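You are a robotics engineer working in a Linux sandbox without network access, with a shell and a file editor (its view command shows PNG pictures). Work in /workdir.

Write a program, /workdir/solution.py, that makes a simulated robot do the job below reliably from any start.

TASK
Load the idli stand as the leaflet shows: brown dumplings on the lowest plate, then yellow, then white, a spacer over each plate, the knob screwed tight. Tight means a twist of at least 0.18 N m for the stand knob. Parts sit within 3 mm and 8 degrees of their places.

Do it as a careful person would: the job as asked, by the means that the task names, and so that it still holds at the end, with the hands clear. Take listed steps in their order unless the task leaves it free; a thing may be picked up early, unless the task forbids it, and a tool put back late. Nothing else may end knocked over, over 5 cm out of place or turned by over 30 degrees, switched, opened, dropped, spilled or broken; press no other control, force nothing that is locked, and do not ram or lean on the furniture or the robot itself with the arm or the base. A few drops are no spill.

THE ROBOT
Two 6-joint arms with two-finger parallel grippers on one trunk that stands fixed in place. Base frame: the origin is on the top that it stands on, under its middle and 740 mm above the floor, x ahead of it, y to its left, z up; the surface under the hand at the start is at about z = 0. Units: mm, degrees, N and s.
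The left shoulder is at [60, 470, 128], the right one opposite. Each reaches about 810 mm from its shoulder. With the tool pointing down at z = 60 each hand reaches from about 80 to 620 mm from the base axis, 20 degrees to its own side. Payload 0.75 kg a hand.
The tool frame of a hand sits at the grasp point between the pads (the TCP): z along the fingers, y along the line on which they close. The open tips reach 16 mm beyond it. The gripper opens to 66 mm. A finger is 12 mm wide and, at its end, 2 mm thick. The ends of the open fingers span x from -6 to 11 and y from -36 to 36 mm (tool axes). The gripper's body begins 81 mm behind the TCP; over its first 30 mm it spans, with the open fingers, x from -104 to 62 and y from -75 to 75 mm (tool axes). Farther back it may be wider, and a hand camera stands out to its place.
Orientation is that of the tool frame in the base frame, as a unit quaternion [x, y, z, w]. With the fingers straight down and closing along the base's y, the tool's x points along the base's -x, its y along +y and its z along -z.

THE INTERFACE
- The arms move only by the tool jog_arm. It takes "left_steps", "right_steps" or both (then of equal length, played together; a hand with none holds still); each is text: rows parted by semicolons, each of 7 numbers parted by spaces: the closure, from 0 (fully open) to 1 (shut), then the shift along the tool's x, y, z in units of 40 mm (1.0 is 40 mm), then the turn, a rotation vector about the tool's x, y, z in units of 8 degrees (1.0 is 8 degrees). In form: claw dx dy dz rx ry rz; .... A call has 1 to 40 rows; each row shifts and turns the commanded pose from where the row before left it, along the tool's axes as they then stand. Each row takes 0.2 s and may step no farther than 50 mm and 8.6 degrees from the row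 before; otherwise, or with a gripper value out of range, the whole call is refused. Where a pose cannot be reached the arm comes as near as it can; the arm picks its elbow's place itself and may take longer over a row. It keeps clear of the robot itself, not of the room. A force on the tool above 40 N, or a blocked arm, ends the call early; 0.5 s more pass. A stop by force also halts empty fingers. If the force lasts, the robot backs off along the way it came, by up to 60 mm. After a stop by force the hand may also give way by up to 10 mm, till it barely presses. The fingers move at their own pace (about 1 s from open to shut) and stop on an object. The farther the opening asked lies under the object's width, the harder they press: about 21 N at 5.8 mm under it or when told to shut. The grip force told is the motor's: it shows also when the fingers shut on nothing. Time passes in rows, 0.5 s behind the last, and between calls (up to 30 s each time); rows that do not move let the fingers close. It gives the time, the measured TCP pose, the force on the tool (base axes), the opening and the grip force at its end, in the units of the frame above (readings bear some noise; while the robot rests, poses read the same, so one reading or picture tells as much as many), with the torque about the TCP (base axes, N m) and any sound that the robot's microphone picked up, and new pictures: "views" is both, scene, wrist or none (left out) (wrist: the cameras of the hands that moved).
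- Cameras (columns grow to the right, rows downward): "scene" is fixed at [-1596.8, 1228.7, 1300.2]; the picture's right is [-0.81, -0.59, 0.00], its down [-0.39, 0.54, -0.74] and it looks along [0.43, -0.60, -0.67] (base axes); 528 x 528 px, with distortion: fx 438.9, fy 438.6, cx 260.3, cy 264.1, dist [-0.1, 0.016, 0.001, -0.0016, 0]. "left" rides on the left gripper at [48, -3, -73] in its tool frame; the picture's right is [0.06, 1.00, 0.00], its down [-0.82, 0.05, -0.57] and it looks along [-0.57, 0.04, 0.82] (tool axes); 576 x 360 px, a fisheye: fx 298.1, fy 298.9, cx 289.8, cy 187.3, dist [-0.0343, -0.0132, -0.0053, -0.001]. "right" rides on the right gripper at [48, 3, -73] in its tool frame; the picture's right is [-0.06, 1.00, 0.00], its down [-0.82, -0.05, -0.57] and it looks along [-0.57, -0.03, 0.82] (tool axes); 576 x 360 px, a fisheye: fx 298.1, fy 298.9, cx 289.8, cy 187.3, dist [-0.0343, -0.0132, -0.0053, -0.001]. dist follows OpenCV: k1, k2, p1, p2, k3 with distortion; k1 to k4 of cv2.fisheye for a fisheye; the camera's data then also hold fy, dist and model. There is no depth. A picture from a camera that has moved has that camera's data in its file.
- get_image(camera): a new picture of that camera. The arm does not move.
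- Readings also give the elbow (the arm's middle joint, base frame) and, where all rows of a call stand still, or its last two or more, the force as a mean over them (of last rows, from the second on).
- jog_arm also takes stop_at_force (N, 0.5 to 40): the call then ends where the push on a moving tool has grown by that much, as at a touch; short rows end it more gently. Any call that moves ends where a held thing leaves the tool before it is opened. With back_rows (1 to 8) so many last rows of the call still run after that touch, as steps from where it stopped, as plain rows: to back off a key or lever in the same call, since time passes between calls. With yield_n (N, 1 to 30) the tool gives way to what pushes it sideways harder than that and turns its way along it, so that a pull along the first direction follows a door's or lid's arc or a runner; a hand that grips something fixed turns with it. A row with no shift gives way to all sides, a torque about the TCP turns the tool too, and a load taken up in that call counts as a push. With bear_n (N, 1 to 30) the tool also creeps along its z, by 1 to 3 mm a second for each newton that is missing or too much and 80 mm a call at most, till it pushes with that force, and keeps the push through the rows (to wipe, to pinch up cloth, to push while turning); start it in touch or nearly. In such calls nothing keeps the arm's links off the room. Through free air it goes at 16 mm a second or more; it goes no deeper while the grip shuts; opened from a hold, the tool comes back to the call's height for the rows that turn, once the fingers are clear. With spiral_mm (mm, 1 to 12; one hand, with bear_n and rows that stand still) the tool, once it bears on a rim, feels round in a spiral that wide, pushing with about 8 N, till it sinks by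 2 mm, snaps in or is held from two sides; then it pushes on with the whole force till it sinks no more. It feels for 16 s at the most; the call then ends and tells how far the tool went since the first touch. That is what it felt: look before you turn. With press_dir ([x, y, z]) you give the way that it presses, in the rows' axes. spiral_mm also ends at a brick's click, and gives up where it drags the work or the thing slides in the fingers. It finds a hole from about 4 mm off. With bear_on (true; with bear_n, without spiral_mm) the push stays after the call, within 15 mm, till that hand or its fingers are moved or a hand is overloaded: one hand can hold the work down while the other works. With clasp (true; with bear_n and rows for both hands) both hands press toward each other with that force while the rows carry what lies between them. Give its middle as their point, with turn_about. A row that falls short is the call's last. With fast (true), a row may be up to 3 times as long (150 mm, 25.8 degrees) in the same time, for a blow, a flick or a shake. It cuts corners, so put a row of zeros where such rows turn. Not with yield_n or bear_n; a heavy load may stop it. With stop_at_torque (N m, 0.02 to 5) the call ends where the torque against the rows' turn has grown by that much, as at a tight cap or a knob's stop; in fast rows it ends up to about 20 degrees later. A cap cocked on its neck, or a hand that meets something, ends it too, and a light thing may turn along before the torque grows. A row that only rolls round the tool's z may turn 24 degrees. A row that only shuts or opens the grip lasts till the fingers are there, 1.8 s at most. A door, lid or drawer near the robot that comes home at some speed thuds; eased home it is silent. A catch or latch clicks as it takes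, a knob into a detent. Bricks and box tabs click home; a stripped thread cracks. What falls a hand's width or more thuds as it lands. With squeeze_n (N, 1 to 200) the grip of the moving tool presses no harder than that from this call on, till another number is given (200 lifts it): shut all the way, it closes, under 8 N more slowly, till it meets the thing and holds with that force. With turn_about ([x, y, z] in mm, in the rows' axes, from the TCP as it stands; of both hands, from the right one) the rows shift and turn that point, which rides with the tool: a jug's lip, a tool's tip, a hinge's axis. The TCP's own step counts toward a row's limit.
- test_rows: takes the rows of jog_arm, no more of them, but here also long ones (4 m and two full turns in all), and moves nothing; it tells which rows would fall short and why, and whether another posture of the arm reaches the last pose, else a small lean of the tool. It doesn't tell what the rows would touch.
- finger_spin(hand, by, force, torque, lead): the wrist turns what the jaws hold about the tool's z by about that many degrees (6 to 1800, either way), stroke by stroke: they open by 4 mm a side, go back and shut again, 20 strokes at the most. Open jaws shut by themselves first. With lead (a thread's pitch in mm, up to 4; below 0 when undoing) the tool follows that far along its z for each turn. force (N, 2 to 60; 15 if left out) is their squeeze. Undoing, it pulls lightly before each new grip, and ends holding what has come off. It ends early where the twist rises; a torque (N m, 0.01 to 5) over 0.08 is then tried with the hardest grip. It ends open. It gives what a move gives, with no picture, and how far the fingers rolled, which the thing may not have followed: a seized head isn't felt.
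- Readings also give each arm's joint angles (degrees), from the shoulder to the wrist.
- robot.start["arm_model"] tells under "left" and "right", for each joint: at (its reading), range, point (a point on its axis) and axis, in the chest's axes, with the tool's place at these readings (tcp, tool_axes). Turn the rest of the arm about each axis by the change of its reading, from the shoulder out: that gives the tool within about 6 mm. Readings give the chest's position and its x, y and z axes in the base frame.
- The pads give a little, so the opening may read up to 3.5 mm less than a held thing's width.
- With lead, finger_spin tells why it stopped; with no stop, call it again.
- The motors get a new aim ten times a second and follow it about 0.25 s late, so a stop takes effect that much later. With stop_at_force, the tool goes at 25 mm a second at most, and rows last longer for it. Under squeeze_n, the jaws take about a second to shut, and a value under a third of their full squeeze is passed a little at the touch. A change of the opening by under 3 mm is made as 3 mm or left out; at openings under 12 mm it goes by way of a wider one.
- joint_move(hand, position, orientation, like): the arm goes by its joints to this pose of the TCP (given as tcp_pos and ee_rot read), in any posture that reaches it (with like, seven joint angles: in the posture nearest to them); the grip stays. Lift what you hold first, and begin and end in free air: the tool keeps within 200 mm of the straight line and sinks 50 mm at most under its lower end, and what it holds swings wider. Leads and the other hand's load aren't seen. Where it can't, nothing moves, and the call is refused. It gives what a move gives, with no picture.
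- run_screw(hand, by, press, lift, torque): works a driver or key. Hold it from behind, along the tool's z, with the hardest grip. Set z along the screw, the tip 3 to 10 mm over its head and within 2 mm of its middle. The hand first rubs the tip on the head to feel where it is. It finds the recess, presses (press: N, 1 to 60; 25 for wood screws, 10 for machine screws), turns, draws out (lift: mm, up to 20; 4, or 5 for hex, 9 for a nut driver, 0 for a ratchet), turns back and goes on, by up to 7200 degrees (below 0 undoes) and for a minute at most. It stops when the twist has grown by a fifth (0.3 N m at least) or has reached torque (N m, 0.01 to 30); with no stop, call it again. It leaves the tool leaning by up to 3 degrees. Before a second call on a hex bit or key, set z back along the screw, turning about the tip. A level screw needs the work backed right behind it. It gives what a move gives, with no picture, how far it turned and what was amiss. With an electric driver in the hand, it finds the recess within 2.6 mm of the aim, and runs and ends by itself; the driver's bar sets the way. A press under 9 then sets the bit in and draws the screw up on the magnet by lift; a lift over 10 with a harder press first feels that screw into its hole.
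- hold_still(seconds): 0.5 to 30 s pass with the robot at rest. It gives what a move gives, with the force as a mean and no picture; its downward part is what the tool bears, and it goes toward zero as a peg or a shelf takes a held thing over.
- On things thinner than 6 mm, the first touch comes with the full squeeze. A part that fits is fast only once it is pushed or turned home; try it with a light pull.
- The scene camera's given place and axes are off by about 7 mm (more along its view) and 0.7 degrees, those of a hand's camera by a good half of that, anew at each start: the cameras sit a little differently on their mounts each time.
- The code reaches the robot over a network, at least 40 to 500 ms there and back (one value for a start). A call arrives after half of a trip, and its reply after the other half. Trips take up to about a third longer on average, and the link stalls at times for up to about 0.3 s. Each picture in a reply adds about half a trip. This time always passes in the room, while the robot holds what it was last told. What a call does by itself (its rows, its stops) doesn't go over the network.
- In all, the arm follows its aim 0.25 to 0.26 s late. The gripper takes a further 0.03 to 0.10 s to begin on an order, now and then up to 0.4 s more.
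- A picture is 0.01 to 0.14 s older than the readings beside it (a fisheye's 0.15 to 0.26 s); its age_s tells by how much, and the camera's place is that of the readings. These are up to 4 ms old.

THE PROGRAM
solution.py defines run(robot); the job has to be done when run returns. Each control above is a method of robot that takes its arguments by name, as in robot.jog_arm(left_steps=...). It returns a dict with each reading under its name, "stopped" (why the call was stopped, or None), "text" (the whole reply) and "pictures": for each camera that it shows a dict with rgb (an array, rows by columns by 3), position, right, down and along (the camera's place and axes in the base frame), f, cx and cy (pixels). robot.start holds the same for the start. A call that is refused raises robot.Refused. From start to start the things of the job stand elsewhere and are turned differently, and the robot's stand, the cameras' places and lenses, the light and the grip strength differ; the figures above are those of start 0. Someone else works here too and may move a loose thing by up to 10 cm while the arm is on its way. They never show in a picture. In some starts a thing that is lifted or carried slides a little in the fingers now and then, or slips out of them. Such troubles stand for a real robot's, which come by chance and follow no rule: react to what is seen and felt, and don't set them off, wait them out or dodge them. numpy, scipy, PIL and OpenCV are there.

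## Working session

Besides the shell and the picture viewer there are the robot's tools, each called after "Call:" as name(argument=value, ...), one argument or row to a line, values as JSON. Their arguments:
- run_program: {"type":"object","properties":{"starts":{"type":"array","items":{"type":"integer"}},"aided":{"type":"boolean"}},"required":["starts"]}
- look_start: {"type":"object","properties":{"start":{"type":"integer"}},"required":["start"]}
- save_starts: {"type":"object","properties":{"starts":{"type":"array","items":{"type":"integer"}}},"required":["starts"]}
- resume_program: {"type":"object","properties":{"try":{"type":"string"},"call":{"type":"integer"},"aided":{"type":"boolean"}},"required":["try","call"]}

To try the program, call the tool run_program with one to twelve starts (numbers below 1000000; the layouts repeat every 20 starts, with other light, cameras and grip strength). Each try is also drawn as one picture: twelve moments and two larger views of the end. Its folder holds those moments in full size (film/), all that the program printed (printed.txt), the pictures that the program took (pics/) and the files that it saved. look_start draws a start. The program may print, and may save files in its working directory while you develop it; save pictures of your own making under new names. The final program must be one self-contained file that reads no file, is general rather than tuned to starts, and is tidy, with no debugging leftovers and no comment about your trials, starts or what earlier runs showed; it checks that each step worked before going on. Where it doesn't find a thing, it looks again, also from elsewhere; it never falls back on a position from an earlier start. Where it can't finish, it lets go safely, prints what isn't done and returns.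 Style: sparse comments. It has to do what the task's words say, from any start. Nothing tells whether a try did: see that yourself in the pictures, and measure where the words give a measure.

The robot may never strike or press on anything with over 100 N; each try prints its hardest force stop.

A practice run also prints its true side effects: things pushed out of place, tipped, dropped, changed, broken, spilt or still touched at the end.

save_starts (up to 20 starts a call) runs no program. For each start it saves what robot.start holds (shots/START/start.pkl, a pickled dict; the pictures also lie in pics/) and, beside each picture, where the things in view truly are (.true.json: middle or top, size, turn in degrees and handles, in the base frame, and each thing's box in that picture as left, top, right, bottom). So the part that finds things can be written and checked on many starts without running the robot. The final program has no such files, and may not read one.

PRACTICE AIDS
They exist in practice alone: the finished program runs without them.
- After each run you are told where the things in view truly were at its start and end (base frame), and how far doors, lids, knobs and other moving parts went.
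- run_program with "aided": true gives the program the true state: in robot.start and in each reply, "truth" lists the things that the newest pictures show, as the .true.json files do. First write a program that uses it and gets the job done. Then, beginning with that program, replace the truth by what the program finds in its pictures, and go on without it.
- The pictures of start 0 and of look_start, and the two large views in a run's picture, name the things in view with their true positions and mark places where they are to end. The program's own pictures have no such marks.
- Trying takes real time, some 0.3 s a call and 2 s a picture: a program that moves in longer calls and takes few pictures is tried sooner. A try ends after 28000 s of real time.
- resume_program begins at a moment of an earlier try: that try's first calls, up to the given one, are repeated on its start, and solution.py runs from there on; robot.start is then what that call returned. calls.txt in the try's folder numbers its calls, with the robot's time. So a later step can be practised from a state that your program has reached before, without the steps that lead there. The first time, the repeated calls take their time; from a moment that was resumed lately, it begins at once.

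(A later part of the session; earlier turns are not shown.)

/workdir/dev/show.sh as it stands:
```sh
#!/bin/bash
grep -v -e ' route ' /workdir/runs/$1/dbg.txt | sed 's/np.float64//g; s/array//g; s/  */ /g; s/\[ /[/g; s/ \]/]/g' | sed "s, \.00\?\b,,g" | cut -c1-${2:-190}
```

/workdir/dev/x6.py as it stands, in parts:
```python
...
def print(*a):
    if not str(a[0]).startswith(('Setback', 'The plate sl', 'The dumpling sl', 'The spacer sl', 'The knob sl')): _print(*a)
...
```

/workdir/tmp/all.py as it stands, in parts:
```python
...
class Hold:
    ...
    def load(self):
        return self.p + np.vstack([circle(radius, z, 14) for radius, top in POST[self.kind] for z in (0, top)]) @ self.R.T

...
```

```bash
cd /workdir/dev; ls ../runs | tail -8; ./show.sh 050_start313 200 | awk '$1>=840 && $1<=915' | head -120
```

```text
049_start307
049_start310
049_start311
049_start312
050_start313
050_start314
050_start315
050_start316
840 1084.9 creep left -0.62 [0.8 0.25 -0.95]
842 1086.0 close in plate 0 [-0.05 1. 0.] 0.73 0.63 0.77 0.16 T(-0.4 -2.8 -0.1 y-1 t9)
843 1087.5 creep left 0.39 [1.27 -0.25 0.56]
844 1088.7 creep left 0.65 [-0.46 0.06 0.76]
844 1088.7 settle left [-0.46 0.06 0.76]
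844 1088.7 settled 0
845 1089.8 shut 18.00 [-0.46 -0.14 -0.2]
848 1092.6 inhand plate [0.06 0.42 0.08] [-0.09 1.08 -0.19] 0.69 0.69 T(-0.5 -1.2 0.4 y0 t6)
852 1099.4 inhand plate [-0.98 0.13 -0.09] [-9.63 -1.8 -19.42] 0.15 0.12 T(-2.1 8.6 2.6 y4 t52)
854 1101.3 sight right plate [6.38 -24.25 0.] 0.45 1.00 58.36 8 4.03 T(-3.2 -2.0 11.0 y2 t13)
854 1101.3 watch 24.21
856 1105.9 settle left [6.9 1.96 0.23]
860 1109.1 settled 4
861 1110.7 probe 14 [-0.51 -0.67 8.1] 181.63 T(3.7 7.1 2.4 y5 t53) T(-26.8 -14.8 16.0 t22)
862 1111.9 probe 19 [-1.41 -1.02 12.52] 181.08 T(3.6 7.7 2.9 y4 t53) T(-27.8 -15.8 16.0 t23)
865 1114.6 inhand plate [0.3 0.27 -0.22] [-0.12 0.31 -0.26] 0.15 0.15 T(3.2 7.4 2.7 y4 t54)
867 1116.5 sight right plate [-19.78 -6.41 0.] 0.45 1.00 61.60 8 5.34 T(-1.9 -3.5 15.0 y-2 t19)
867 1116.5 watch 21.01
869 1119.8 settle left [-1.41 -1.4 2.5]
873 1123.0 settled 4
874 1124.6 probe 14 [-1.73 0.08 7.82] 183.05 T(2.3 7.9 3.0 y4 t53) T(-14.5 -20.2 17.0 t29)
875 1125.9 probe 19 [-2.14 -0.17 9.13] 179.37 T(2.8 7.3 1.6 y1 t48) T(-17.5 -24.2 17.0 t31)
876 1127.1 probe 24 [-2.06 0.18 8.63] 173.86 T(2.7 6.9 1.1 y-2 t42) T(-20.5 -28.2 17.0 t34)
878 1128.2 sight right plate [-13.25 -18.98 0.] 0.45 0.97 64.79 8 1.13 T(-4.3 -6.1 18.0 y-5 t34)
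878 1128.2 watch 22.79
878 1128.2 SETBACK the stand has been moved 
885 1139.8 inhand plate [3.71 0.02 -2.58] [0.49 8.7 1.19] 0.25 0.21 T(1.9 4.6 0.0 y-4 t34)
886 1141.7 creep left 1.08 [-0.58 -2.06 1.15]
887 1143.0 creep left 0.02 [-1.56 -1.31 0.09]
888 1144.2 creep left 1.31 [-1.35 0.06 1.33]
889 1145.4 creep left 0.55 [1.05 -0.48 0.55]
889 1145.4 settle left [1.05 -0.48 0.55]
889 1145.4 settled 0
889 1145.4 leave plate [255.01 231.34 6.05] miss [1.05 -0.48 -0.] T(-0.4 1.4 -0.9 y-8 t1)
896 1155.3 sight left plate [27.1 40.69 0.] 0.66 1.00 64.22 12 0.02 T(-0.8 -0.6 0.0 y-0 t0)
896 1155.3 SNAP 896 11
905 1168.0 examine plate [255.01 231.34 6.05] 3 [254.54 230.97 4.07] 4.07 0.03 -152.06 12 [0. 0. 0.] T(-0.1 0.1 -0.1 y-1 t0)
905 1168.0 SNAP 905 11
908 1172.4 sight left plate [0.22 0.41 0.] 0.64 0.99 64.16 11 -1.15 T(-1.1 -0.9 0.0 y-0 t0)
910 1173.8 sight right plate [0.59 -0.89 0.] 0.68 1.00 64.22 10 -0.07 T(-1.6 -0.2 0.0 y-0 t0)
910 1173.8 inspect [-4.84 -2.34 0.] 0.15 0.97 brown off 29.0 -73.1 z 18 tilt 128
910 1173.8 inspect [-3.56 1.63 0.] 0.24 1.00 brown off 29.0 -73.1 z 18 tilt 128
910 1173.8 inspect [-3.47 0.71 0.] 0.17 0.90 brown off 29.0 -73.1 z 18 tilt 128
914 1180.0 sight right plate [-0.46 -0.74 0.] 0.68 0.99 64.20 10 0.68 T(-0.4 -0.3 0.0 y-0 t0)
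```

```bash
cd /workdir/dev; cat x6.py; cat rec.py | head -80; cat t18.py | head -40
```

```text
_send = Arm.send
INJ = dict(hold=None, rows=0, count={}, plan={}, due=None)
def _inject(self, commands, **options):
    hold = self.hold
    if hold and self.closure == 1 and not options and hold.kind != 'stand':
        if INJ['hold'] is not hold:
            n = INJ['count'][hold.kind] = INJ['count'].get(hold.kind, 0) + 1
            INJ.update(hold=hold, rows=0, due=INJ['plan'].get((hold.kind, n)))
        if INJ['due'] is not None and len(commands) > 3:
            k = max(INJ['due'] - INJ['rows'], 1)
            INJ['rows'] += len(commands)
            if k <= min(len(commands), 36):
                k = min(k, len(commands) - 2); INJ['due'] = None
                steps = self.steps(np.vstack([self.command, commands[:k + 2]]))
                o = 1 - (self.width + 9) / 66.1
                rows = [(1 if i < k else o, *s) for i, s in enumerate(steps)] + [(o,) + (0,) * 6] * 2 + [(1,) + (0,) * 6]
                self.note(self.robot.jog_arm(**{self.side + '_steps': '; '.join(' '.join('%.5f' % v for v in r) for r in rows)}))
                self.note(self.robot.hold_still(seconds=0.5)); self.restart()
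                dbg('INJECT', hold.kind, hold.thing().p)
                raise Trouble('injected drop')
    return _send(self, commands, **options)
Arm.send = _inject
def _plan(robot):
    dice = np.random.default_rng(int(abs(sum(robot.start['left_ft_force'][:2]) * 100)) + int(abs(robot.start['right_tcp_pos'][0] * 10)) + SALT)
    for kind, most in (('plate', 3), ('dumpling', 5), ('dumpling', 11), ('spacer', 3), ('knob', 1)):
        INJ['plan'][(kind, int(dice.integers(1, most + 1)))] = int(dice.integers(4, 30))
    dbg('PLAN', INJ['plan'])
SALT = 1
_run = run
_print = print
def print(*a):
    if not str(a[0]).startswith(('Setback', 'The plate sl', 'The dumpling sl', 'The spacer sl', 'The knob sl')): _print(*a)
def run(robot): dev_run(robot, lambda r: (_plan(r), _run(r)))
import pickle as _pickle, time as _time, traceback as _tb
class Rec:
    def __init__(s, robot):
        s.r = robot; s.start = robot.start; s.Refused = robot.Refused; s.log = [('start', {}, robot.start)]; s.t = 0; s.base = 0; s.truth = robot.start.get('truth')
    def __getattr__(s, n):
        f = getattr(s.r, n)
        def g(**kw):
            d = f(**kw); s.log.append((n, kw, d)); s.t = d.get('t', s.t); s.truth = d.get('truth') or s.truth; return d
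        return g
    def save(s): _pickle.dump(s.log, open('log.pkl', 'wb'))
_out = []
def dbg(*a):
    line = ' '.join(np.array2string(np.asarray(x), precision=2, suppress_small=True, max_line_width=200) if isinstance(x, np.ndarray) else ('%.2f' % x if isinstance(x, float) else str(x)) for x in a)
    _out.append('%3d %6.1f %s' % (len(REC.log) - 1, REC.t, line) if REC else line)
REC = None
def dev_run(robot, fn):
    global REC
    REC = Rec(robot)
    try: fn(REC)
    except Exception: dbg(_tb.format_exc()); print(_tb.format_exc()[-600:])
    finally:
        REC.save(); open('dbg.txt', 'w').write('\n'.join(_out) + '\n')
_MID = {'stand': 92, 'plate': 14, 'spacer': 11, 'knob': 11.5, 'dumpling': 18.7}
_G = [1 + 0j, 0j]
def _kind(t): return next((k for k in ('knob', 'stand', 'plate', 'spacer', 'dumpling') if k in t['name']), None)
def _mine(t):
    c = _G[0] * complex(*t['centre'][:2]) + _G[1]; return np.array([c.real, c.imag, t['centre'][2]])
def gauge(job):
    things = job.loose + job.stack
    REC.log[0][2]['errors'] = {'left': job.left.errors, 'right': job.right.errors}
    first = {}
    for n, kw, d in REC.log:
        for t in d.get('truth') or []: first[(t['name'], tuple(t['centre']))] = t
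    A = []
    for th in things:
        T = [t for t in first.values() if _kind(t) == th.kind]
        if T:
            t = min(T, key=lambda t: norm(np.array(t['centre'][:2]) - th.p[:2]))
            if norm(np.array(t['centre'][:2]) - th.p[:2]) < 14: A.append((complex(*t['centre'][:2]), complex(*th.p[:2])))
    if len(A) > 3:
        A = np.array(A); _G[:] = np.linalg.lstsq(np.c_[A[:, 0], np.ones(len(A))], A[:, 1], rcond=None)[0]
    dbg('survey', {k: sum(t.kind == k for t in things) for k in _MID}, 'matched', len(A), 'cast', job.cast)
def tr(thing):
    T = [t for t in REC.truth or [] if _kind(t) == thing.kind]
    c = thing.at([0, 0, _MID[thing.kind]])
    if not T: return 'T?'
    t = min(T, key=lambda t: norm(_mine(t) - c)); e = _mine(t) - c
    yaw = ' y%.0f' % wrap(t['yaw'] + 90 - thing.yaw + np.degrees(np.angle(_G[0])), 120) if thing.kind == 'plate' else ''
    return 'T(%.1f %.1f %.1f%s t%d)' % (*e, yaw, t['tilt']) if norm(e) < 130 else 'T?'
def seated(d, plate):
    try:
        T = REC.truth
        D = min((t for t in T if 'dumpl' in t['name']), key=lambda t: norm(np.array(t['centre']) - d.p - [0, 0, 19]))
        P = min((t for t in T if 'plate' in t['name']), key=lambda t: norm(np.array(t['centre']) - plate.p - [0, 0, 14]))
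        W = np.array(P['centre']) + WELLS @ turn(2, np.radians(P['yaw'] + 90)).T
        e = min((np.array(D['centre']) - w for w in W), key=norm)
        return '%s off %.1f %.1f z %d tilt %d' % (D['name'][:5], e[0], e[1], D['centre'][2], D['tilt'])
    except Exception: return '?'
_snaps = {}
def _plain(t): return t and dict(vars(t))
def _thing(d):
    if not d: return None
    t = Thing(d['kind'], d['p']); vars(t).update(d); return t
def snap(job):
    if job.left.hold or job.right.hold or not job.places: return
    state = {k: v for k, v in vars(job).items() if k not in ('robot', 'left', 'right', 'views', 'loose', 'stack', 'places', 'dismissed')}
    _snaps[len(REC.log) - 1 + REC.base] = _pickle.dumps(dict(state=state, G=list(_G), loose=[_plain(t) for t in job.loose], stack=[_plain(t) for t in job.stack], places=[_plain(t) for t in job.places],
        arms={a.side: {k: getattr(a, k) for k in ('errors', 'closure', 'command', 'goal', 'way')} for a in (job.left, job.right)}))
    dbg('SNAP', len(REC.log) - 1 + REC.base, len(job.stack))
    _pickle.dump(_snaps, open('snaps.pkl', 'wb'))
def restore(robot, blob, base):
    import base64
    s = _pickle.loads(base64.b64decode(blob)); job = Job(robot); vars(job).update(s['state']); _G[:] = s['G']; REC.base = base
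    job.loose, job.stack, job.places = ([_thing(d) for d in s[k]] for k in ('loose', 'stack', 'places'))
    for a in (job.left, job.right): vars(a).update(s['arms'][a.side])
    REC.log[0][2]['errors'] = {'left': job.left.errors, 'right': job.right.errors}
    return job

def knobs():
    if not REC.truth: return ""
from lib import *
run=sys.argv[1]; calls=[int(a) for a in sys.argv[2:]]
log=pickle.load(open(f'/workdir/runs/{run}/log.pkl','rb'))
arms,V,log=replay(run,log[0][2].get('errors'))
mont([v.rgb for v in V if v.call in calls],3 if len(calls)>4 else 2,'m',0.8 if len(calls)>4 else 1)
```

```bash
cd /workdir/dev; ./show.sh 050_start313 200 | awk '$1>=725 && $1<=853' | grep -v creep | head -120
```

```text
727 938.7 refind plate [-0.81 -0.42 0.] 0.65 0.84 T(0.6 0.4 0.0 y-0 t0)
730 941.7 close in plate 27 [-0. 0.33 0.] 0.65 0.60 0.83 0.15 T(0.6 0.1 0.0 y-0 t0)
733 944.3 close in plate 18 [-0. 0. 0.] 0.65 0.61 0.82 0.13 T(0.6 0.4 0.0 y-0 t0)
736 946.9 close in plate 0 [0.21 0.69 0.] 0.65 0.58 0.81 0.13 T(0.4 -0.2 0.0 y-0 t0)
738 949.6 settle left [-0.07 0.68 -0.02]
738 949.6 settled 0
739 950.8 shut 17.80 [-0.36 -0.24 -0.71]
742 953.5 inhand plate [0.46 0.21 0.72] [0.26 0.55 0.29] 0.66 0.66 T(0.2 0.1 0.9 y-0 t0)
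744 960.7 INJECT plate [260.76 74.07 192.34]
744 960.7 SETBACK injected drop 
750 968.8 sight left plate [0.57 -1.72 0.] 0.67 1.00 74.00 12 1.20 T(-1.4 0.4 0.0 y-0 t0)
750 968.8 SNAP 750 11
762 984.9 examine plate [251.51 123.46 4.] 3 [253.44 123.09 15.27] 15.27 8.95 -258.47 12 [0. 0. 0.] T(-0.9 -1.0 -0.1 y-1 t9)
762 984.9 SNAP 762 11
765 989.1 sight left plate [-0.28 0.03 0.] 0.73 0.98 74.08 12 -0.79 T(-0.6 -1.1 0.0 y-0 t0)
767 990.4 sight right plate [0.7 -0.88 0.] 0.76 1.00 74.02 10 -0.33 T(-1.2 -0.4 0.0 y-0 t0)
767 990.4 inspect [0.03 -0.42 0.] 0.91 1.00 yello off 0.2 0.1 z 92 tilt 0
767 990.4 inspect [-0.83 -2.41 0.] 0.90 1.00 yello off -0.5 -2.5 z 91 tilt 0
767 990.4 inspect [-2.48 -0.68 0.] 0.84 0.84 yello off -1.7 -0.6 z 92 tilt 0
771 996.6 sight right plate [-0.17 -0.93 0.] 0.77 0.99 73.98 11 0.71 T(-0.3 -0.4 0.0 y-0 t0)
773 997.9 sight left plate [0.78 -0.39 0.] 0.65 1.00 74.26 11 0.42 T(-1.1 0.0 0.0 y-0 t0)
773 997.9 choose right dumpling 9.62 9.62 -70.00 -70.00 10
777 1008.1 sight right plate [1.09 -0.44 0.] 0.72 0.90 74.05 11 0.55 T(-1.4 0.1 0.0 y-0 t0)
777 1008.1 refind dumpling [-0.92 -2.63 0.] 0.85 1.00 T(-1.0 0.3 -0.4 t0)
777 1008.1 RESULT yellow [-0.92 -2.63 0.] yello off -0.5 -2.5 z 91 tilt 0
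780 1011.0 close in dumpling 27 [-0.27 -0.31 0.] 0.85 0.76 1.00 0.12 T(-0.7 0.6 -0.4 t0)
783 1013.7 close in dumpling 18 [-0.21 -0.07 0.] 0.85 0.73 1.00 0.10 T(-0.8 0.3 -0.4 t0)
786 1016.4 close in dumpling 0 [-0.12 -0.17 0.] 0.85 0.66 1.00 0.16 T(-0.9 0.4 -0.4 t0)
788 1019.5 settle right [0.05 0.74 1.78]
789 1020.3 settled 1
790 1022.2 shut 31.00 [0.15 -0.35 0.88]
793 1026.0 settle right [0.45 1.25 3.1]
796 1028.7 settled 3
796 1028.7 leave dumpling [-0.18 0.4 3.71] miss [-0.25 0.37 0.51] T(-0.7 0.3 -0.1 t0)
800 1032.9 sight right plate [-0.29 0.07 0.] 0.75 0.91 74.06 11 0.37 T(-1.1 0.1 0.0 y-0 t0)
800 1032.9 refind dumpling [0.81 0.2 0.] 0.89 1.00 T(-1.4 0.5 -0.6 t0)
800 1032.9 RESULT yellow [0.81 0.2 0.] yello off 0.5 0.5 z 91 tilt 0
800 1032.9 choose right dumpling 14.92 14.92 70.00 70.00 10
803 1042.4 sight right plate [-1.19 0.51 0.] 0.72 0.86 73.90 9 0.87 T(0.1 -0.5 0.0 y0 t0)
803 1042.4 refind dumpling [-1.93 -0.86 0.] 0.80 1.00 T(0.4 -0.2 0.6 t0)
803 1042.4 RESULT yellow [-1.93 -0.86 0.] yello off -1.7 -0.6 z 92 tilt 0
806 1045.3 close in dumpling 27 [-0. 0. 0.] 0.80 0.70 1.00 0.30 T(0.4 -0.2 0.6 t0)
809 1048.0 close in dumpling 18 [0.1 0.19 0.] 0.80 0.64 1.00 0.32 T(0.3 -0.4 0.6 t0)
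812 1050.4 close in dumpling 0 [0.55 1.88 0.] 0.80 0.63 1.00 0.32 T(-0.2 -2.1 0.6 t0)
814 1053.1 settle right [0.66 -0.18 0.69]
814 1053.1 settled 0
815 1055.5 shut 30.20 [1.06 0.03 -1.1]
818 1059.3 settle right [-0.28 -0.26 0.2]
818 1059.3 settled 0
818 1059.3 leave dumpling [-0.35 -0.24 1.4] miss [-0.28 -0.26 -0.] T(-0.3 0.1 0.2 t0)
822 1063.3 sight right plate [0.03 0.34 0.] 0.71 0.86 73.71 9 1.04 T(0.1 0.2 0.0 y0 t0)
822 1063.3 refind dumpling [-0.32 -0.22 0.] 0.79 1.00 T(-0.1 -0.3 0.6 t0)
822 1063.3 RESULT yellow [-0.32 -0.22 0.] yello off -0.7 -0.6 z 92 tilt 0
827 1071.7 sight left plate [0.75 0.44 0.] 0.73 0.97 73.97 12 -0.80 T(-0.7 -0.1 0.0 y-0 t0)
829 1073.0 sight right plate [0.46 -0.78 0.] 0.77 1.00 73.83 10 -0.65 T(-1.2 0.5 0.0 y0 t0)
829 1073.0 choose left plate 13.23 14.60 -95.00 -85.00 33
833 1077.8 refind plate [-0.44 0.77 0.] 0.73 0.80 T(-0.5 -1.8 -0.1 y-1 t9)
836 1080.7 close in plate 27 [-0. 0. 0.] 0.73 0.69 0.79 0.15 T(-0.5 -1.8 -0.1 y-1 t9)
839 1083.3 close in plate 18 [0.09 0.44 0.] 0.73 0.68 0.78 0.16 T(-0.6 -2.2 -0.1 y-1 t9)
842 1086.0 close in plate 0 [-0.05 1. 0.] 0.73 0.63 0.77 0.16 T(-0.4 -2.8 -0.1 y-1 t9)
844 1088.7 settle left [-0.46 0.06 0.76]
844 1088.7 settled 0
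845 1089.8 shut 18.00 [-0.46 -0.14 -0.2]
848 1092.6 inhand plate [0.06 0.42 0.08] [-0.09 1.08 -0.19] 0.69 0.69 T(-0.5 -1.2 0.4 y0 t6)
852 1099.4 inhand plate [-0.98 0.13 -0.09] [-9.63 -1.8 -19.42] 0.15 0.12 T(-2.1 8.6 2.6 y4 t52)
```

```bash
cd /workdir/dev; timeout 200 python3 t18.py 050_start313 $(python3 - <<'E'
import pickle
log=pickle.load(open('/workdir/runs/050_start313/log.pkl','rb'))
c=[i for i,(n,kw,d) in enumerate(log) if n=='get_image' and 828<=i<=868]
print(*c)
E
); python3 - <<'E'
import pickle
log=pickle.load(open('/workdir/runs/050_start313/log.pkl','rb'))
print([(i,kw) for i,(n,kw,d) in enumerate(log) if n=='get_image' and 828<=i<=868])
E
```

```text
[(829, {'camera': 'right'}), (833, {'camera': 'left'}), (836, {'camera': 'left'}), (839, {'camera': 'left'}), (842, {'camera': 'left'}), (848, {'camera': 'left'}), (852, {'camera': 'left'}), (854, {'camera': 'right'}), (865, {'camera': 'left'}), (867, {'camera': 'right'})]
```

View /workdir/tmp/m.png

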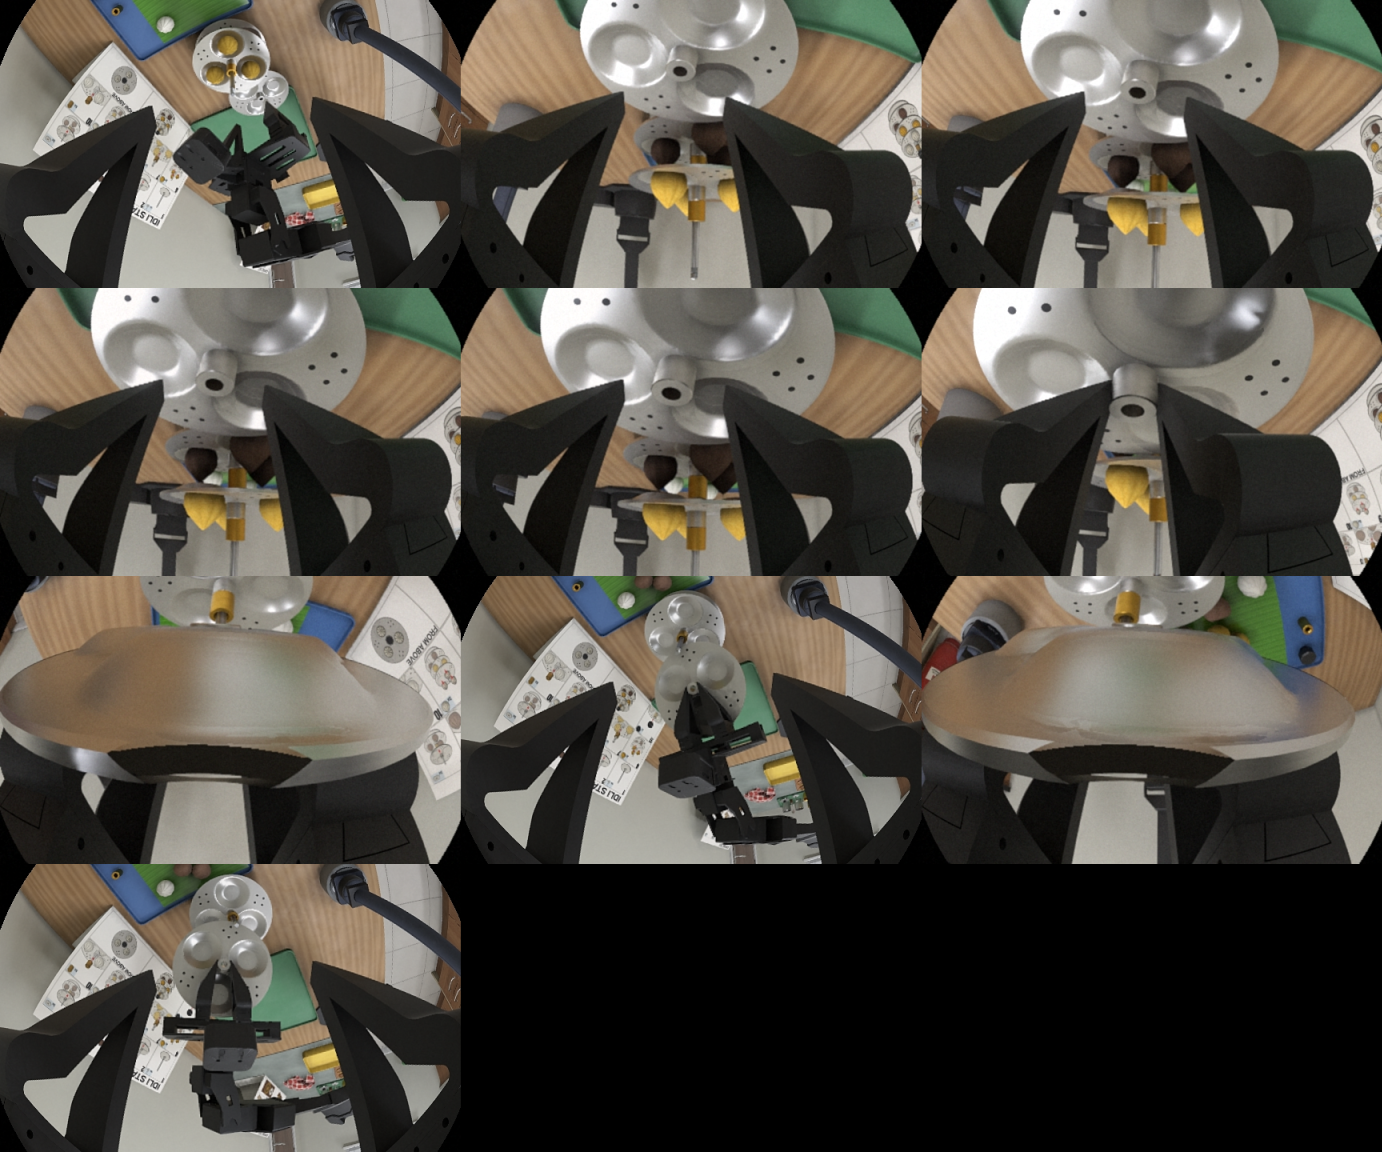

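```bash
cd /workdir/dev; ./show.sh 050_start314 200 | awk '$1>=440 && $1<=720' | grep -v -e creep -e 'close in' -e settle | head -130
```

```text
441 635.1 inhand plate [-0.04 0.59 1.2] [0.18 -0.15 0.28] 0.62 0.62 T(-0.5 1.0 0.4 y0 t0)
443 642.4 INJECT plate [362.35 -3.81 198.85]
443 642.4 SETBACK injected drop 
449 651.3 sight left plate [1.5 2.41 0.] 0.36 1.00 -40.55 6 7.26 T(-1.5 -2.8 0.0 y-2 t3)
449 651.3 SNAP 449 6
473 689.9 examine plate [375.44 -19.99 4.] 3 [376.28 -17.47 -0.57] -0.57 7.18 25.77 7 [0. 0. 0.] T(3.1 5.7 19.7 y-2 t22)
473 689.9 SNAP 473 6
477 695.9 sight left plate [0. 0.06 0.] 0.53 0.99 -41.93 6 2.19 T(-0.1 -0.4 0.0 y-1 t3)
479 697.6 sight right plate [0.65 -1.12 0.] 0.58 1.00 -43.00 8 -4.03 T(-0.6 0.8 0.0 y0 t3)
479 697.6 inspect [5.55 2.95 0.] 0.25 1.00 brown off 33.2 10.9 z 45 tilt 127
479 697.6 inspect [1.05 -0.36 0.] 0.84 1.00 brown off 1.0 -1.0 z 43 tilt 3
479 697.6 inspect [1.74 1.04 0.] 0.90 0.74 brown off 3.2 0.9 z 43 tilt 3
483 704.4 sight right plate [0.16 0.12 0.] 0.64 0.96 -42.78 9 -0.75 T(-0.1 -0.6 0.0 y0 t3)
485 706.0 sight left plate [1.22 1.61 0.] 0.37 1.00 -40.33 6 6.44 T(-1.4 -2.3 0.0 y-2 t3)
485 706.0 choose right dumpling 10.86 10.87 -20.00 -20.00 -27
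490 715.5 no sight right 0.51 0.54
490 715.5 refind dumpling [1.85 1.38 0.] 0.23 1.00 T(-17.0 -43.0 4.0 t127)
490 715.5 SETBACK the dumpling is not in its well 
491 717.6 draw short 12 [31.09 39.45 39.96 39.96 39.96 40. 40. 40. 40. 40. 40. 36.72 4.09 -41.37 -125.]
495 723.0 sight left plate [1.73 2.95 0.] 0.33 1.00 -40.30 6 7.38 T(-1.9 -3.6 0.0 y-2 t3)
495 723.0 SNAP 495 5
508 747.9 small 0.28
508 747.9 examine dumpling [338.38 -54.96 22.33] 3
508 747.9 SNAP 508 5
527 783.5 small 0.77
536 806.4 small 0.76
536 806.4 examine dumpling [323.87 -92.41 28.8] 5 [328.16 -82.86 57.11] 31.47 128.00 -108.65 0.76 [4.64 0.26 -0.24] T(0.0 0.3 -0.6 t127)
536 806.4 SNAP 536 5
536 806.4 stand up dumpling 128.00 -108.65 25.39 -110.00 -20 [259.63 -273.88 4.] 115.00 -20
541 817.9 refind dumpling [-0.29 -0.25 0.] 0.85 1.00 T(0.1 0.6 -0.6 t127)
553 832.9 shut 32.20 [0.73 1.3 0.33]
556 835.8 inhand dumpling [0.51 0.09 0.5] [0. 0. -0.] 0.55 0.55 T(0.4 0.7 -0.2 t127)
560 853.4 inhand dumpling [-0.35 -0.63 2.43] [-0. 0. -0.] 0.82 0.82 T(-0.1 -0.9 1.8 t127)
563 857.7 leave dumpling [264.29 -283.35 30.99] miss [-0.33 0.37 -0.] T(-0.2 -0.9 2.5 t127)
565 860.9 SNAP 565 5
577 879.0 small 0.94
584 896.3 small 0.94
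584 896.3 examine dumpling [264.29 -283.35 30.99] 5 [264.62 -283.02 29.49] 3.85 128.00 -241.59 0.94 [4.56 0.25 -0.24] T(0.9 -0.0 0.0 t128)
584 896.3 SNAP 584 5
584 896.3 stand up dumpling 128.00 -241.59 42.10 120.00 0 [259.63 -273.88 4.] 115.00 0
588 906.4 refind dumpling [-0.05 -0.78 0.] 0.92 1.00 T(0.4 0.5 0.0 t128)
600 922.4 shut 31.90 [-0.74 -0.29 -1.38]
603 925.4 inhand dumpling [-0.07 0.36 -0.35] [0. -0. 0.] 0.77 0.77 T(0.8 1.0 -0.5 t128)
606 928.3 inhand dumpling [0.11 0.35 -0.24] [0. 0. -0.] 0.77 0.77 T(1.1 1.2 -1.5 t128)
611 934.8 leave dumpling [264.12 -284.43 31.93] miss [0.57 -0.29 -0.] T(0.6 0.7 -0.3 t128)
613 938.1 SNAP 613 5
625 956.4 small 0.94
631 969.3 small 0.93
631 969.3 examine dumpling [264.12 -284.43 31.93] 5 [265.79 -283.16 29.42] 3.78 128.00 -243.96 0.93 [4.61 0.26 -0.24] T(0.2 -0.1 0.1 t128)
631 969.3 SNAP 631 5
631 969.3 stand up dumpling 128.00 -243.96 -6.51 115.00 -46 [259.63 -273.88 4.] -70.00 52
637 986.1 refind dumpling [-0.45 1.14 0.] 0.96 1.00 T(0.3 -1.4 0.1 t128)
649 1001.9 shut 29.80 [0.52 -2.19 -1.5]
652 1004.9 inhand dumpling [0.1 -0.71 0.67] [-0. 0. 0.] 0.79 0.79 T(-0.3 -0.6 0.2 t127)
655 1014.6 inhand dumpling [-0.17 -0. 0.23] [0. 0. 0.] 0.75 0.75 T(0.1 0.9 -0.6 t30)
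658 1019.6 leave dumpling [257.26 -266.04 10.74] miss [-0.02 1.25 -0.] T(0.1 0.8 -0.9 t30)
660 1022.9 SNAP 660 5
674 1046.5 small 1.13
674 1046.5 examine dumpling [257.26 -266.04 10.74] 3 [257.62 -264.18 4.43] 4.43 0.00 -1.03 1.13 [4.6 0.26 -0.24] T(-0.2 0.1 -0.1 t0)
674 1046.5 SNAP 674 5
674 1046.5 choose right dumpling 14.92 10.53 80.00 60.00 -10
678 1052.1 refind dumpling [0.35 0.48 0.] 0.95 1.00 T(-0.5 -0.3 -0.1 t0)
692 1069.6 shut 31.60 [0.5 0.02 -0.02]
695 1072.6 inhand dumpling [-0.34 -0.72 1.59] [0. 0. -0.] 0.63 0.63 T(-0.5 0.2 1.0 t0)
700 1080.8 inhand dumpling [0.12 -0.22 -0.06] [-0. -0. -0.] 0.56 0.56 T(-0.6 0.2 1.3 t1)
700 1080.8 sight right plate [87.97 54.27 0.] 0.23 0.63 -43.17 None None T(-7.3 -0.2 2.0 y-36 t14)
700 1080.8 SETBACK the stand has been moved 
705 1089.2 inhand dumpling [0. 0.72 -1.84] [-0. 0. -0.] 0.36 0.36 T(1.5 0.5 0.6 t10)
706 1091.4 SETBACK something is in the way of the right hand 
710 1095.7 inhand dumpling [-0.01 -0.04 -2.04] [0. 0. -0.] 0.27 0.27 T(0.1 -0.3 0.5 t18)
713 1100.2 HALT stopped in row 3 (right hand): the force on the tool passed its limit at 42 N (the readings are from after the stop); the commanded pose is now the measured one []
714 1101.4 SETBACK the right hand was stopped: stopped in row 3 (right hand): the force on the tool passed its limit at 42 N (the readings are from after the stop); the commanded pose is now the measu
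718 1105.8 inhand dumpling [0.6 0.28 0.68] [0. 0. -0.] 0.23 0.23 T(1.2 -0.0 7.1 t4)
720 1109.6 SETBACK something is in the way of the right hand 
```

```bash
cd /workdir/runs; for d in */; do d=${d%/}; inj=$(grep -c INJECT $d/dbg.txt 2>/dev/null); [ "${inj:-0}" = 0 ] && grep -H -e "slipped out" $d/printed.txt 2>/dev/null; done | sort | uniq -c | tail -40; ls | wc -l
```

```text
      1 031_start112/printed.txt:The plate slipped out of the fingers.
      1 033_start106/printed.txt:The plate slipped out of the fingers.
      1 040_start202/printed.txt:The plate slipped out of the fingers.
      1 044_start246/printed.txt:The spacer slipped out of the fingers.
133
```

```bash
cd /workdir; cat src/d_find.py
```

```text
# ---------------------------------------------------------------- finding things

def circle(radius, z=0.0, count=48, start=0.0):
    a = np.radians(start) + np.arange(count) * 2 * np.pi / count
    return np.c_[radius * np.cos(a), radius * np.sin(a), np.full(count, float(z))]


def lathe(*profile):
    return np.vstack([circle(radius, z) for z, radius in profile])


# Each thing's frame has its origin in the middle of its foot. Outlines are lists of convex point sets.
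TRAY_FLOOR = 4.0
SHEET, HUB_TOP = 12.0, 28.0
WELLS = circle(41, 2.8, 3, 60)
HOLES = np.vstack([np.array([(48, 0, SHEET), (66, 0, SHEET), (58, 10, SHEET), (58, -10, SHEET)]) @ turn(2, a).T
                   for a in np.radians([0, 120, 240])])
ROD_TOP = 184.0
REACH = 40
MIDDLE = {"plate": 23.0, "hub": 23.0, "dumpling": 14.0, "spacer": 11.0, "knob": 15.0, "stand": 0.0}
OUTLINE = {
    "plate": [lathe((SHEET, 9), (HUB_TOP, 9)), circle(9, HUB_TOP), circle(4.4, HUB_TOP), circle(76, SHEET, 96),
              *(circle(30, SHEET) + well * [1, 1, 0] for well in WELLS), *(circle(2, 0, 12) + hole for hole in HOLES)],
    "dumpling": [lathe((0, 11), (3, 15), (8, 17.6), (13, 18.3), (19, 17), (25, 13), (31, 6.5), (36.5, 1.5))],
    "spacer": [lathe((0, 9.5), (22, 9.5)), circle(9.5, 22), circle(5.5, 22)],
    "knob": [np.vstack([circle(16, 8, 8), circle(16, 22, 8)]), circle(15.5, 22.5, 8)],
    "stand": [lathe((0, 60), (3, 60)), lathe((30, 4), (170, 4))],
}
UNDERSIDE = {"spacer": [circle(9.5), circle(5.5)], "knob": [lathe((0, 9), (8, 9)), circle(4.5)]}
PLEATS = lathe((6, 17), (10, 18.2), (14, 18.3), (18, 17.3), (22, 15.3), (26, 12), (30, 7.6), (33, 4.6))
# The small things: the radius of a ball like each, how plain its ring has to be, and the tilts at which it lies if it falls.
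Small = namedtuple("Small", "radius ring tilts")
SMALL = {"dumpling": Small(17.8, 0.58, [128]), "spacer": Small(11.5, 0.42, [90]), "knob": Small(14.5, 0.5, [52, 90, 180])}


class Thing:
    def __init__(self, kind, p, R=None, score=0.0):
        self.kind, self.p, self.score = kind, np.array(p, float), score
        self.R = np.eye(3) if R is None else R
        self.shade, self.seen = np.zeros(3), 1.0
        self.doubtful, self.troubles, self.turns, self.well = False, 0, 0, None

    @property
    def yaw(self):
        return bearing(self.R[:, 0])

    @property
    def tilt(self):
        return np.degrees(np.arccos(np.clip(self.R[2, 2], -1, 1)))

    @property
    def lying(self):
        return self.tilt > 35

    @property
    def lean(self):
        """The bearing toward which a fallen thing has tipped."""
        return bearing(self.R @ level(67.5)) - 90

    @property
    def middle(self):
        return self.at(MIDDLE[self.kind] * UP)

    @property
    def floor(self):
        """The height of its lowest point."""
        if self.kind not in SMALL:
            return self.p[2]
        return self.at(np.vstack(OUTLINE[self.kind] + UNDERSIDE.get(self.kind, [])))[:, 2].min()

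    def at(self, points):
        return self.p + np.asarray(points, float) @ self.R.T


def unit(v):
    return v / (norm(v, axis=-1, keepdims=True) + 1e-12)


def outline(view, thing, parts, most=90):
    """Points on the outlines of a thing's parts as the view sees them, and the normals there in the picture."""
    points, ahead = [], []
    for part in parts:
        cloud = thing.at(part)
        along = unit(unit(cloud - view.p).mean(0))
        side = unit(np.cross(along, view.R[:, 1]))
        flat = (cloud - view.p) @ np.c_[side, np.cross(along, side)] / np.maximum((cloud - view.p) @ along, 1)[:, None]
        hull = cv2.convexHull(np.float32(1000 * flat), returnPoints=False)[:, 0]
        ring = cloud[np.r_[hull, hull[0]]]
        length = np.r_[0, np.cumsum(norm(np.diff(view.project(ring), axis=0), axis=1) + 1e-6)]
        at = np.linspace(0, length[-1], int(np.clip(length[-1] / 2, 16, most)), endpoint=False)
        for out, shift in ((points, 0), (ahead, 0.3)):
            out.append(np.stack([np.interp(at + shift, length, ring[:, k]) for k in range(3)], 1))
    points = np.vstack(points)
    tangents = unit(view.project(np.vstack(ahead)) - view.project(points))
    return points, tangents[:, ::-1] * [1, -1]


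def shifted(thing, step, pivot):
    """The thing moved by a shift and a turn (degrees) about a point."""
    spin = rotvec(np.radians(step[3:]))
    moved = Thing(thing.kind, pivot + spin @ (thing.p - pivot) + step[:3], spin @ thing.R, thing.score)
    moved.shade = thing.shade
    return moved


def edge_strips(view, thing, parts, spread, pivot, scale):
    """For points on a thing's outline: how far each way of being off moves them, and the edge strength across them."""
    if parts is None:
        parts = OUTLINE[thing.kind]
        if (view.p - thing.middle) @ thing.R[:, 2] < 0:
            parts = parts[:1] + UNDERSIDE.get(thing.kind, [])
    points, normals = outline(view, thing, parts)
    pixels = view.project(points)
    slopes = np.stack([((view.project(points + 0.01 * (s[:3] + np.cross(np.radians(s[3:]), points - pivot))) - pixels)
                        * normals).sum(1) * 100 for s in spread])
    reach = int(np.clip(2.5 * scale * norm(slopes, axis=0).max() + 3, 4, REACH))
    tensor, seen = view.pick(pixels[:, None] + normals[:, None] * np.arange(-reach, reach + 0.1, 0.5)[:, None], view.fine_edges)
    seen |= thing.kind == "finger"
    across = tensor[..., 0] * (normals[:, :1]**2 - normals[:, 1:]**2) + tensor[..., 1] * 2 * normals[:, :1] * normals[:, 1:]
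    strength = np.sqrt(np.maximum(across, 0)) * seen
    strength /= ndimage.maximum_filter1d(strength, 13, axis=1) * 0.8 + 0.03
    return slopes.T, *(np.pad(a, ((0, 0), (2 * (REACH - reach),) * 2), "edge") for a in (np.where(seen, strength, 0.3), seen))


def fit_outline(views, thing, spread, parts=None, pivot=None):
    """Lay a thing's outline on the edges in one view or several. The rows of spread are the ways in which it may be off."""
    spread = np.diag(spread)[np.array(spread) > 0] if np.ndim(spread) == 1 else np.array(spread, float)
    pivot = thing.p if pivot is None else pivot
    dice = np.random.default_rng(0)
    best, fitted = np.zeros(len(spread)), thing
    for scale in (1.0, 0.3):
        strips = [edge_strips(view, fitted, parts, spread, pivot, scale) for view in np.atleast_1d(views)]
        slopes, strength, seen = (np.vstack(a) for a in zip(*strips))
        rows = np.arange(len(slopes))
        start, cloud = best.copy(), best + dice.normal(size=(1500, len(spread))) * scale
        for _ in range(6):
            at = np.clip(((cloud - start) @ slopes.T + REACH) * 2, 0, 4 * REACH - 0.001)
            low = at.astype(int)
            values = strength[rows, low] * (low + 1 - at) + strength[rows, low + 1] * (at - low)
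            order = np.argsort(0.004 * (cloud**2).sum(1) - values.mean(1))[:25]
            best, elite = cloud[order[0]], cloud[order]
            cloud = np.vstack([best, best + dice.normal(size=(300, 25)) @ (elite - best) / 6])
        fitted = shifted(thing, best @ spread, pivot)
    visible = seen[rows, low[order[0]]]
    fitted.seen = visible.mean()
    fitted.score = values[order[0]][visible].mean() if visible.sum() > 5 else 0.0
    return fitted


def round_things(view, z, radius, ball, least):
    """Places at height z where the picture shows a ring of this radius, the best first."""
    step, span = min(max(radius / 8, 1.5), 3.0), max(1.3 * (view.p[2] - z), 10)
    x, y = (view.p[k] + np.arange(-span, span, step) for k in (0, 1))
    grid = np.stack(np.broadcast_arrays(x[:, None], y, z), -1)
    rays = unit(grid - view.p)
    use = view.sample(grid)[1] & (rays[..., 2] < -0.55) & (np.abs(grid[..., 0] - 340) < 240) & (np.abs(grid[..., 1]) < 560)
    if not use.any():
        return []
    normal = rays[use] if ball else UP[None]
    one = unit(np.cross(normal, [0, 1, 0]))
    a = circle(radius, count=20)
    pixels = view.project(grid[use][:, None] + a[:, :1] * one[:, None] + a[:, 1:2] * np.cross(normal, one)[:, None])
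    t = unit(np.roll(pixels, -1, 1) - np.roll(pixels, 1, 1))
    ways, seen = view.pick(pixels, view.edge_ways)
    agree = ways[..., 0] * (t[..., 1]**2 - t[..., 0]**2) - ways[..., 1] * 2 * t[..., 0] * t[..., 1]
    score = np.zeros(use.shape)
    score[use] = (agree * seen).sum(1) / np.maximum(seen.sum(1), 15)
    peaks = (score == ndimage.maximum_filter(score, int(1.5 * radius / step))) & (score > least)
    return [(grid[peaks][k], score[peaks][k]) for k in np.argsort(-score[peaks])[:20]]


def tint(view, points):
    """Median brightness, red and blue at these points."""
    values, seen = view.sample(points)
    return np.median(values[seen], 0) if seen.any() else np.full(3, np.nan)


def coloured_like(kind, shade):
    bright, red, blue = shade
    if kind == "dumpling":
        return red > -0.13 and bright > 3.7
    if kind == "spacer":
        return red > -0.1 and blue < -0.35
    return abs(red) < 0.25 and abs(blue) < 0.3 and (kind != "knob" or bright < 4.7)


def plates_in(view, foot):
    """Plates with their foot at this height, known by their holes: (plate, hole numbers, pixels)."""
    pixels = view.spots[0][np.argsort(-view.spots[1])[:160]]
    pixels = pixels[view.rays(pixels)[:, 2] < -0.4]
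    pattern = HOLES[:, 0] + 1j * HOLES[:, 1]
    found = []
    while len(pixels) >= 6:
        flat = view.on_level(pixels, foot + SHEET)[:, :2] @ [1, 1j]
        tree = cKDTree(np.c_[flat.real, flat.imag])
        gaps = flat - flat[:, None]
        scales, middles = [], []
        for k in range(4):
            factor = gaps / (pattern[k + 4] - pattern[k])
            i, j = np.nonzero(np.abs(np.abs(factor) - 1) < 0.1)
            scales.append(factor[i, j])
            middles.append(flat[i] - factor[i, j] * pattern[k])
        guesses = np.concatenate(middles)[:, None] + np.concatenate(scales)[:, None] * pattern
        if not len(guesses):
            break
        misses = tree.query(np.stack([guesses.real, guesses.imag], -1), distance_upper_bound=6)[0]
        guess = guesses[np.exp(-(misses / 2.5)**2).sum(1).argmax()]
        guess = np.c_[guess.real, guess.imag]
        basis = np.c_[HOLES[:, :2], np.ones(12)]
        for limit in (5.0, 2.5, 1.6):
            miss, index = tree.query(guess)
            hit = miss < limit
            if hit.sum() < 6:
                return found
            mapping = np.linalg.lstsq(basis[hit], tree.data[index[hit]], rcond=None)[0]
            guess = basis @ mapping
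        yaw = np.arctan2(mapping[0, 1] - mapping[1, 0], mapping[0, 0] + mapping[1, 1])
        plate = Thing("plate", [*mapping[2], foot], turn(2, yaw), hit.sum())
        inside = np.abs(flat - mapping[2] @ [1, 1j]) < 74
        bore = norm(view.on_level(view.spots[0], foot + HUB_TOP)[:, :2] - plate.p[:2], axis=1).min() < 4
        if hit.sum() + 2 * bore >= 8 and inside.sum() < 50 and abs(tint(view, plate.at(circle(40, SHEET)))[1]) < 0.25:
            found.append((plate, np.nonzero(hit)[0], pixels[index[hit]]))
        pixels = pixels[~inside]
    return found


def fit_holes(view, plate):
    """The plate turned and laid on the holes that show round its middle, at the height that their spread tells; or None."""
    flat = view.on_level(view.spots[0], plate.p[2] + SHEET)[:, :2] @ [1, 1j]
    middle, pattern = plate.p[:2] @ [1, 1j], HOLES[:, :2] @ [1, 1j]
    flat = np.r_[flat[np.abs(flat - middle) < 76], middle]
    spins = np.exp(1j * np.radians(plate.yaw + np.arange(-60, 60)))
    gaps = np.abs((middle + spins[:, None] * pattern)[..., None] - flat).min(2)
    spin = spins[np.exp(-(gaps / 2.5)**2).sum(1).argmax()]
    for limit in (4.0, 2.0, 1.3):
        gaps = np.abs((middle + spin * pattern)[:, None] - flat)
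        hit = gaps.min(1) < limit
        if hit.sum() < 5:
            return None
        middle, spin = np.linalg.lstsq(np.c_[np.ones(12), pattern][hit], flat[gaps.argmin(1)[hit]], rcond=None)[0]
    p = view.p + ([middle.real, middle.imag, plate.p[2] + SHEET] - view.p) / abs(spin)
    return Thing("plate", p - SHEET * UP, turn(2, np.angle(spin)), hit.sum())


def patch(view, middle, radius):
    """Points on a disc that faces the camera."""
    one = unit(np.cross(middle - view.p, [0, 1, 0]))
    other = np.cross(unit(middle - view.p), one)
    a = np.vstack([circle(radius * k / 3, count=6 * k) for k in (1, 2, 3)])
    return middle + a[:, :1] * one + a[:, 1:2] * other


def dumplings_in(view, foot):
    found = []
    for middle, _ in round_things(view, foot + 16, 17.8, True, 0.3):
        inner, seen = view.sample(patch(view, middle, 13))
        if seen.mean() < 0.8 or any(norm(middle[:2] - other.p[:2]) < 33 for other in found):
            continue
        shade = np.median(inner[seen], 0)
        if not coloured_like("dumpling", shade) or np.percentile(inner[seen, 1], 10) < shade[1] - 0.2:
            continue
        thing = fit_outline(view, Thing("dumpling", [*middle[:2], foot]), [1.5, 1.5, 0, 0, 0, 0])
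        thing.shade = shade
        if thing.score > 0.68:
            found.append(thing)
    return found


def spacers_in(view, foot):
    found = []
    for middle in view.on_level(view.spots[0][view.spots[1] > 0.12], foot + 21):
        ring, seen = view.sample(middle + circle(7.5, 1, 16))
        if (middle - view.p)[2] / norm(middle - view.p) < -0.5 and (seen & (ring[:, 1] > 0.02) & (ring[:, 2] < -0.4)).sum() > 11:
            thing = fit_outline(view, Thing("spacer", [*middle[:2], foot]), [1, 1, 0, 0, 0, 0])
            if thing.score > 0.7 and all(norm(thing.p - other.p) > 15 for other in found):
                found.append(thing)
    return found


def knobs_in(view, foot):
    found = []
    for middle, _ in round_things(view, foot + 15, 16.5, True, 0.2):
        inner, seen = view.sample(middle + np.vstack([circle(5, 8, 6), circle(11, 8, 12)]))
        around = tint(view, patch(view, middle, 26)[18:])
        shade = np.median(inner, 0)
        dark = shade[0] < around[0] - 0.1 and abs(shade[1]) < 0.25 and abs(shade[2]) < 0.3
        if dark and seen.mean() > 0.8 and np.ptp(inner[seen, 0]) < 0.6:
            found.append(fit_outline(view, Thing("knob", [*middle[:2], foot]), [1.5, 1.5, 0, 0, 0, 12]))
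    return [thing for thing in sorted(found, key=lambda thing: -thing.score)[:1] if thing.score > 0.63]


def stands_in(view):
    found = []
    for middle, _ in round_things(view, 2.0, 60.0, False, 0.3)[:4]:
        if abs(tint(view, middle + circle(45))[1]) < 0.25:
            found.append(fit_outline(view, Thing("stand", [*middle[:2], 0]), [2, 2, 0, 0, 0, 0], OUTLINE["stand"][:1]))
    return [thing for thing in sorted(found, key=lambda thing: -thing.score)[:1] if thing.score > 0.63 and thing.seen > 0.6]


def suspects(view, kind, floor):
    """What may be things of this kind on this level, upright or fallen."""
    if kind == "plate":
        return [found[0] for found in plates_in(view, floor)]
    if kind == "stand":
        return stands_in(view)
    radius, ring, _ = SMALL[kind]
    return [Thing(kind, middle - MIDDLE[kind] * UP) for middle, _ in round_things(view, floor + radius, radius, True, ring)
            if coloured_like(kind, tint(view, patch(view, middle, 0.7 * radius)))]


def pleats(view, dumpling):
    """How well the fine lines in a picture run along the pleats of a dumpling in this pose."""
    points = dumpling.at(PLEATS)
    here, on = points[:-48], points[48:]
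    along = unit(view.project(on) - view.project(here))
    ways, seen = view.pick(view.project(here), view.line_ways)
    agree = ways[:, 0] * (along[:, 1]**2 - along[:, 0]**2) - ways[:, 1] * 2 * along[:, 0] * along[:, 1]
    face = (unit(here - dumpling.middle) * unit(view.p - here)).sum(1)
    return (agree * seen * np.maximum(face - 0.45, 0)) @ norm(PLEATS[:-48, :2], axis=1) / 300


def small_pose(views, thing):
    """How a small thing stands or lies, by its outline in several views and the pleats of an upright dumpling."""
    kind, (radius, _, tilts) = thing.kind, SMALL[thing.kind]
    ball = lathe(*[(MIDDLE[kind] + radius * np.sin(a), radius * np.cos(a)) for a in np.linspace(-1.5, 1.5, 13)])
    middle = fit_outline(views, thing, [3, 3, 4, 0, 0, 0], [ball]).middle
    fits = [fit_outline(views, Thing(kind, thing.middle - (MIDDLE[kind] + sink) * UP), [3, 3, 2, 0, 0, 0]) for sink in (3, 8)]
    for tilt, lean in [(0, 0), (0, 22.5)] + [(tilt, lean) for tilt in tilts for lean in range(0, 360, 24)]:
        R = turn(2, np.radians(lean)) @ turn(1, np.radians(tilt)) @ turn(2, np.radians(22.5))
        fits.append(fit_outline(views, Thing(kind, middle - MIDDLE[kind] * R[:, 2], R), [1.5, 1.5, 1.5, 0, 0, 7], pivot=middle))
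    for fit in fits:
        if kind == "dumpling" and not fit.lying:
            fit.score += 0.8 * (np.mean([pleats(view, fit) for view in views]) - 0.2)
    found = max(fits, key=lambda fit: fit.score)
    found.shade = np.nanmedian([tint(view, patch(view, found.middle, 0.7 * radius)) for view in views], 0)
    dbg('small', found.score)
    return found if found.score > 0.5 and coloured_like(kind, found.shade) else None


def plate_pose(views, plate):
    """How a plate lies, by its holes in several views."""
    seen = [(view, *found) for view in views for found in plates_in(view, plate.p[2]) if norm(found[0].p - plate.p) < 35]
    if not seen:
        return None
    plate = max(seen, key=lambda found: len(found[2]))[1]
    seen = [(view, HOLES[(numbers + 4 * round((found.yaw - plate.yaw) / 120)) % 12], pixels) for view, found, numbers, pixels in seen]

    def misses(step):
        return np.vstack([view.project(shifted(plate, step, plate.p).at(holes)) - pixels for view, holes, pixels in seen]).ravel()

    return shifted(plate, least_squares(misses, np.zeros(6), loss="soft_l1", f_scale=0.7).x, plate.p)
```

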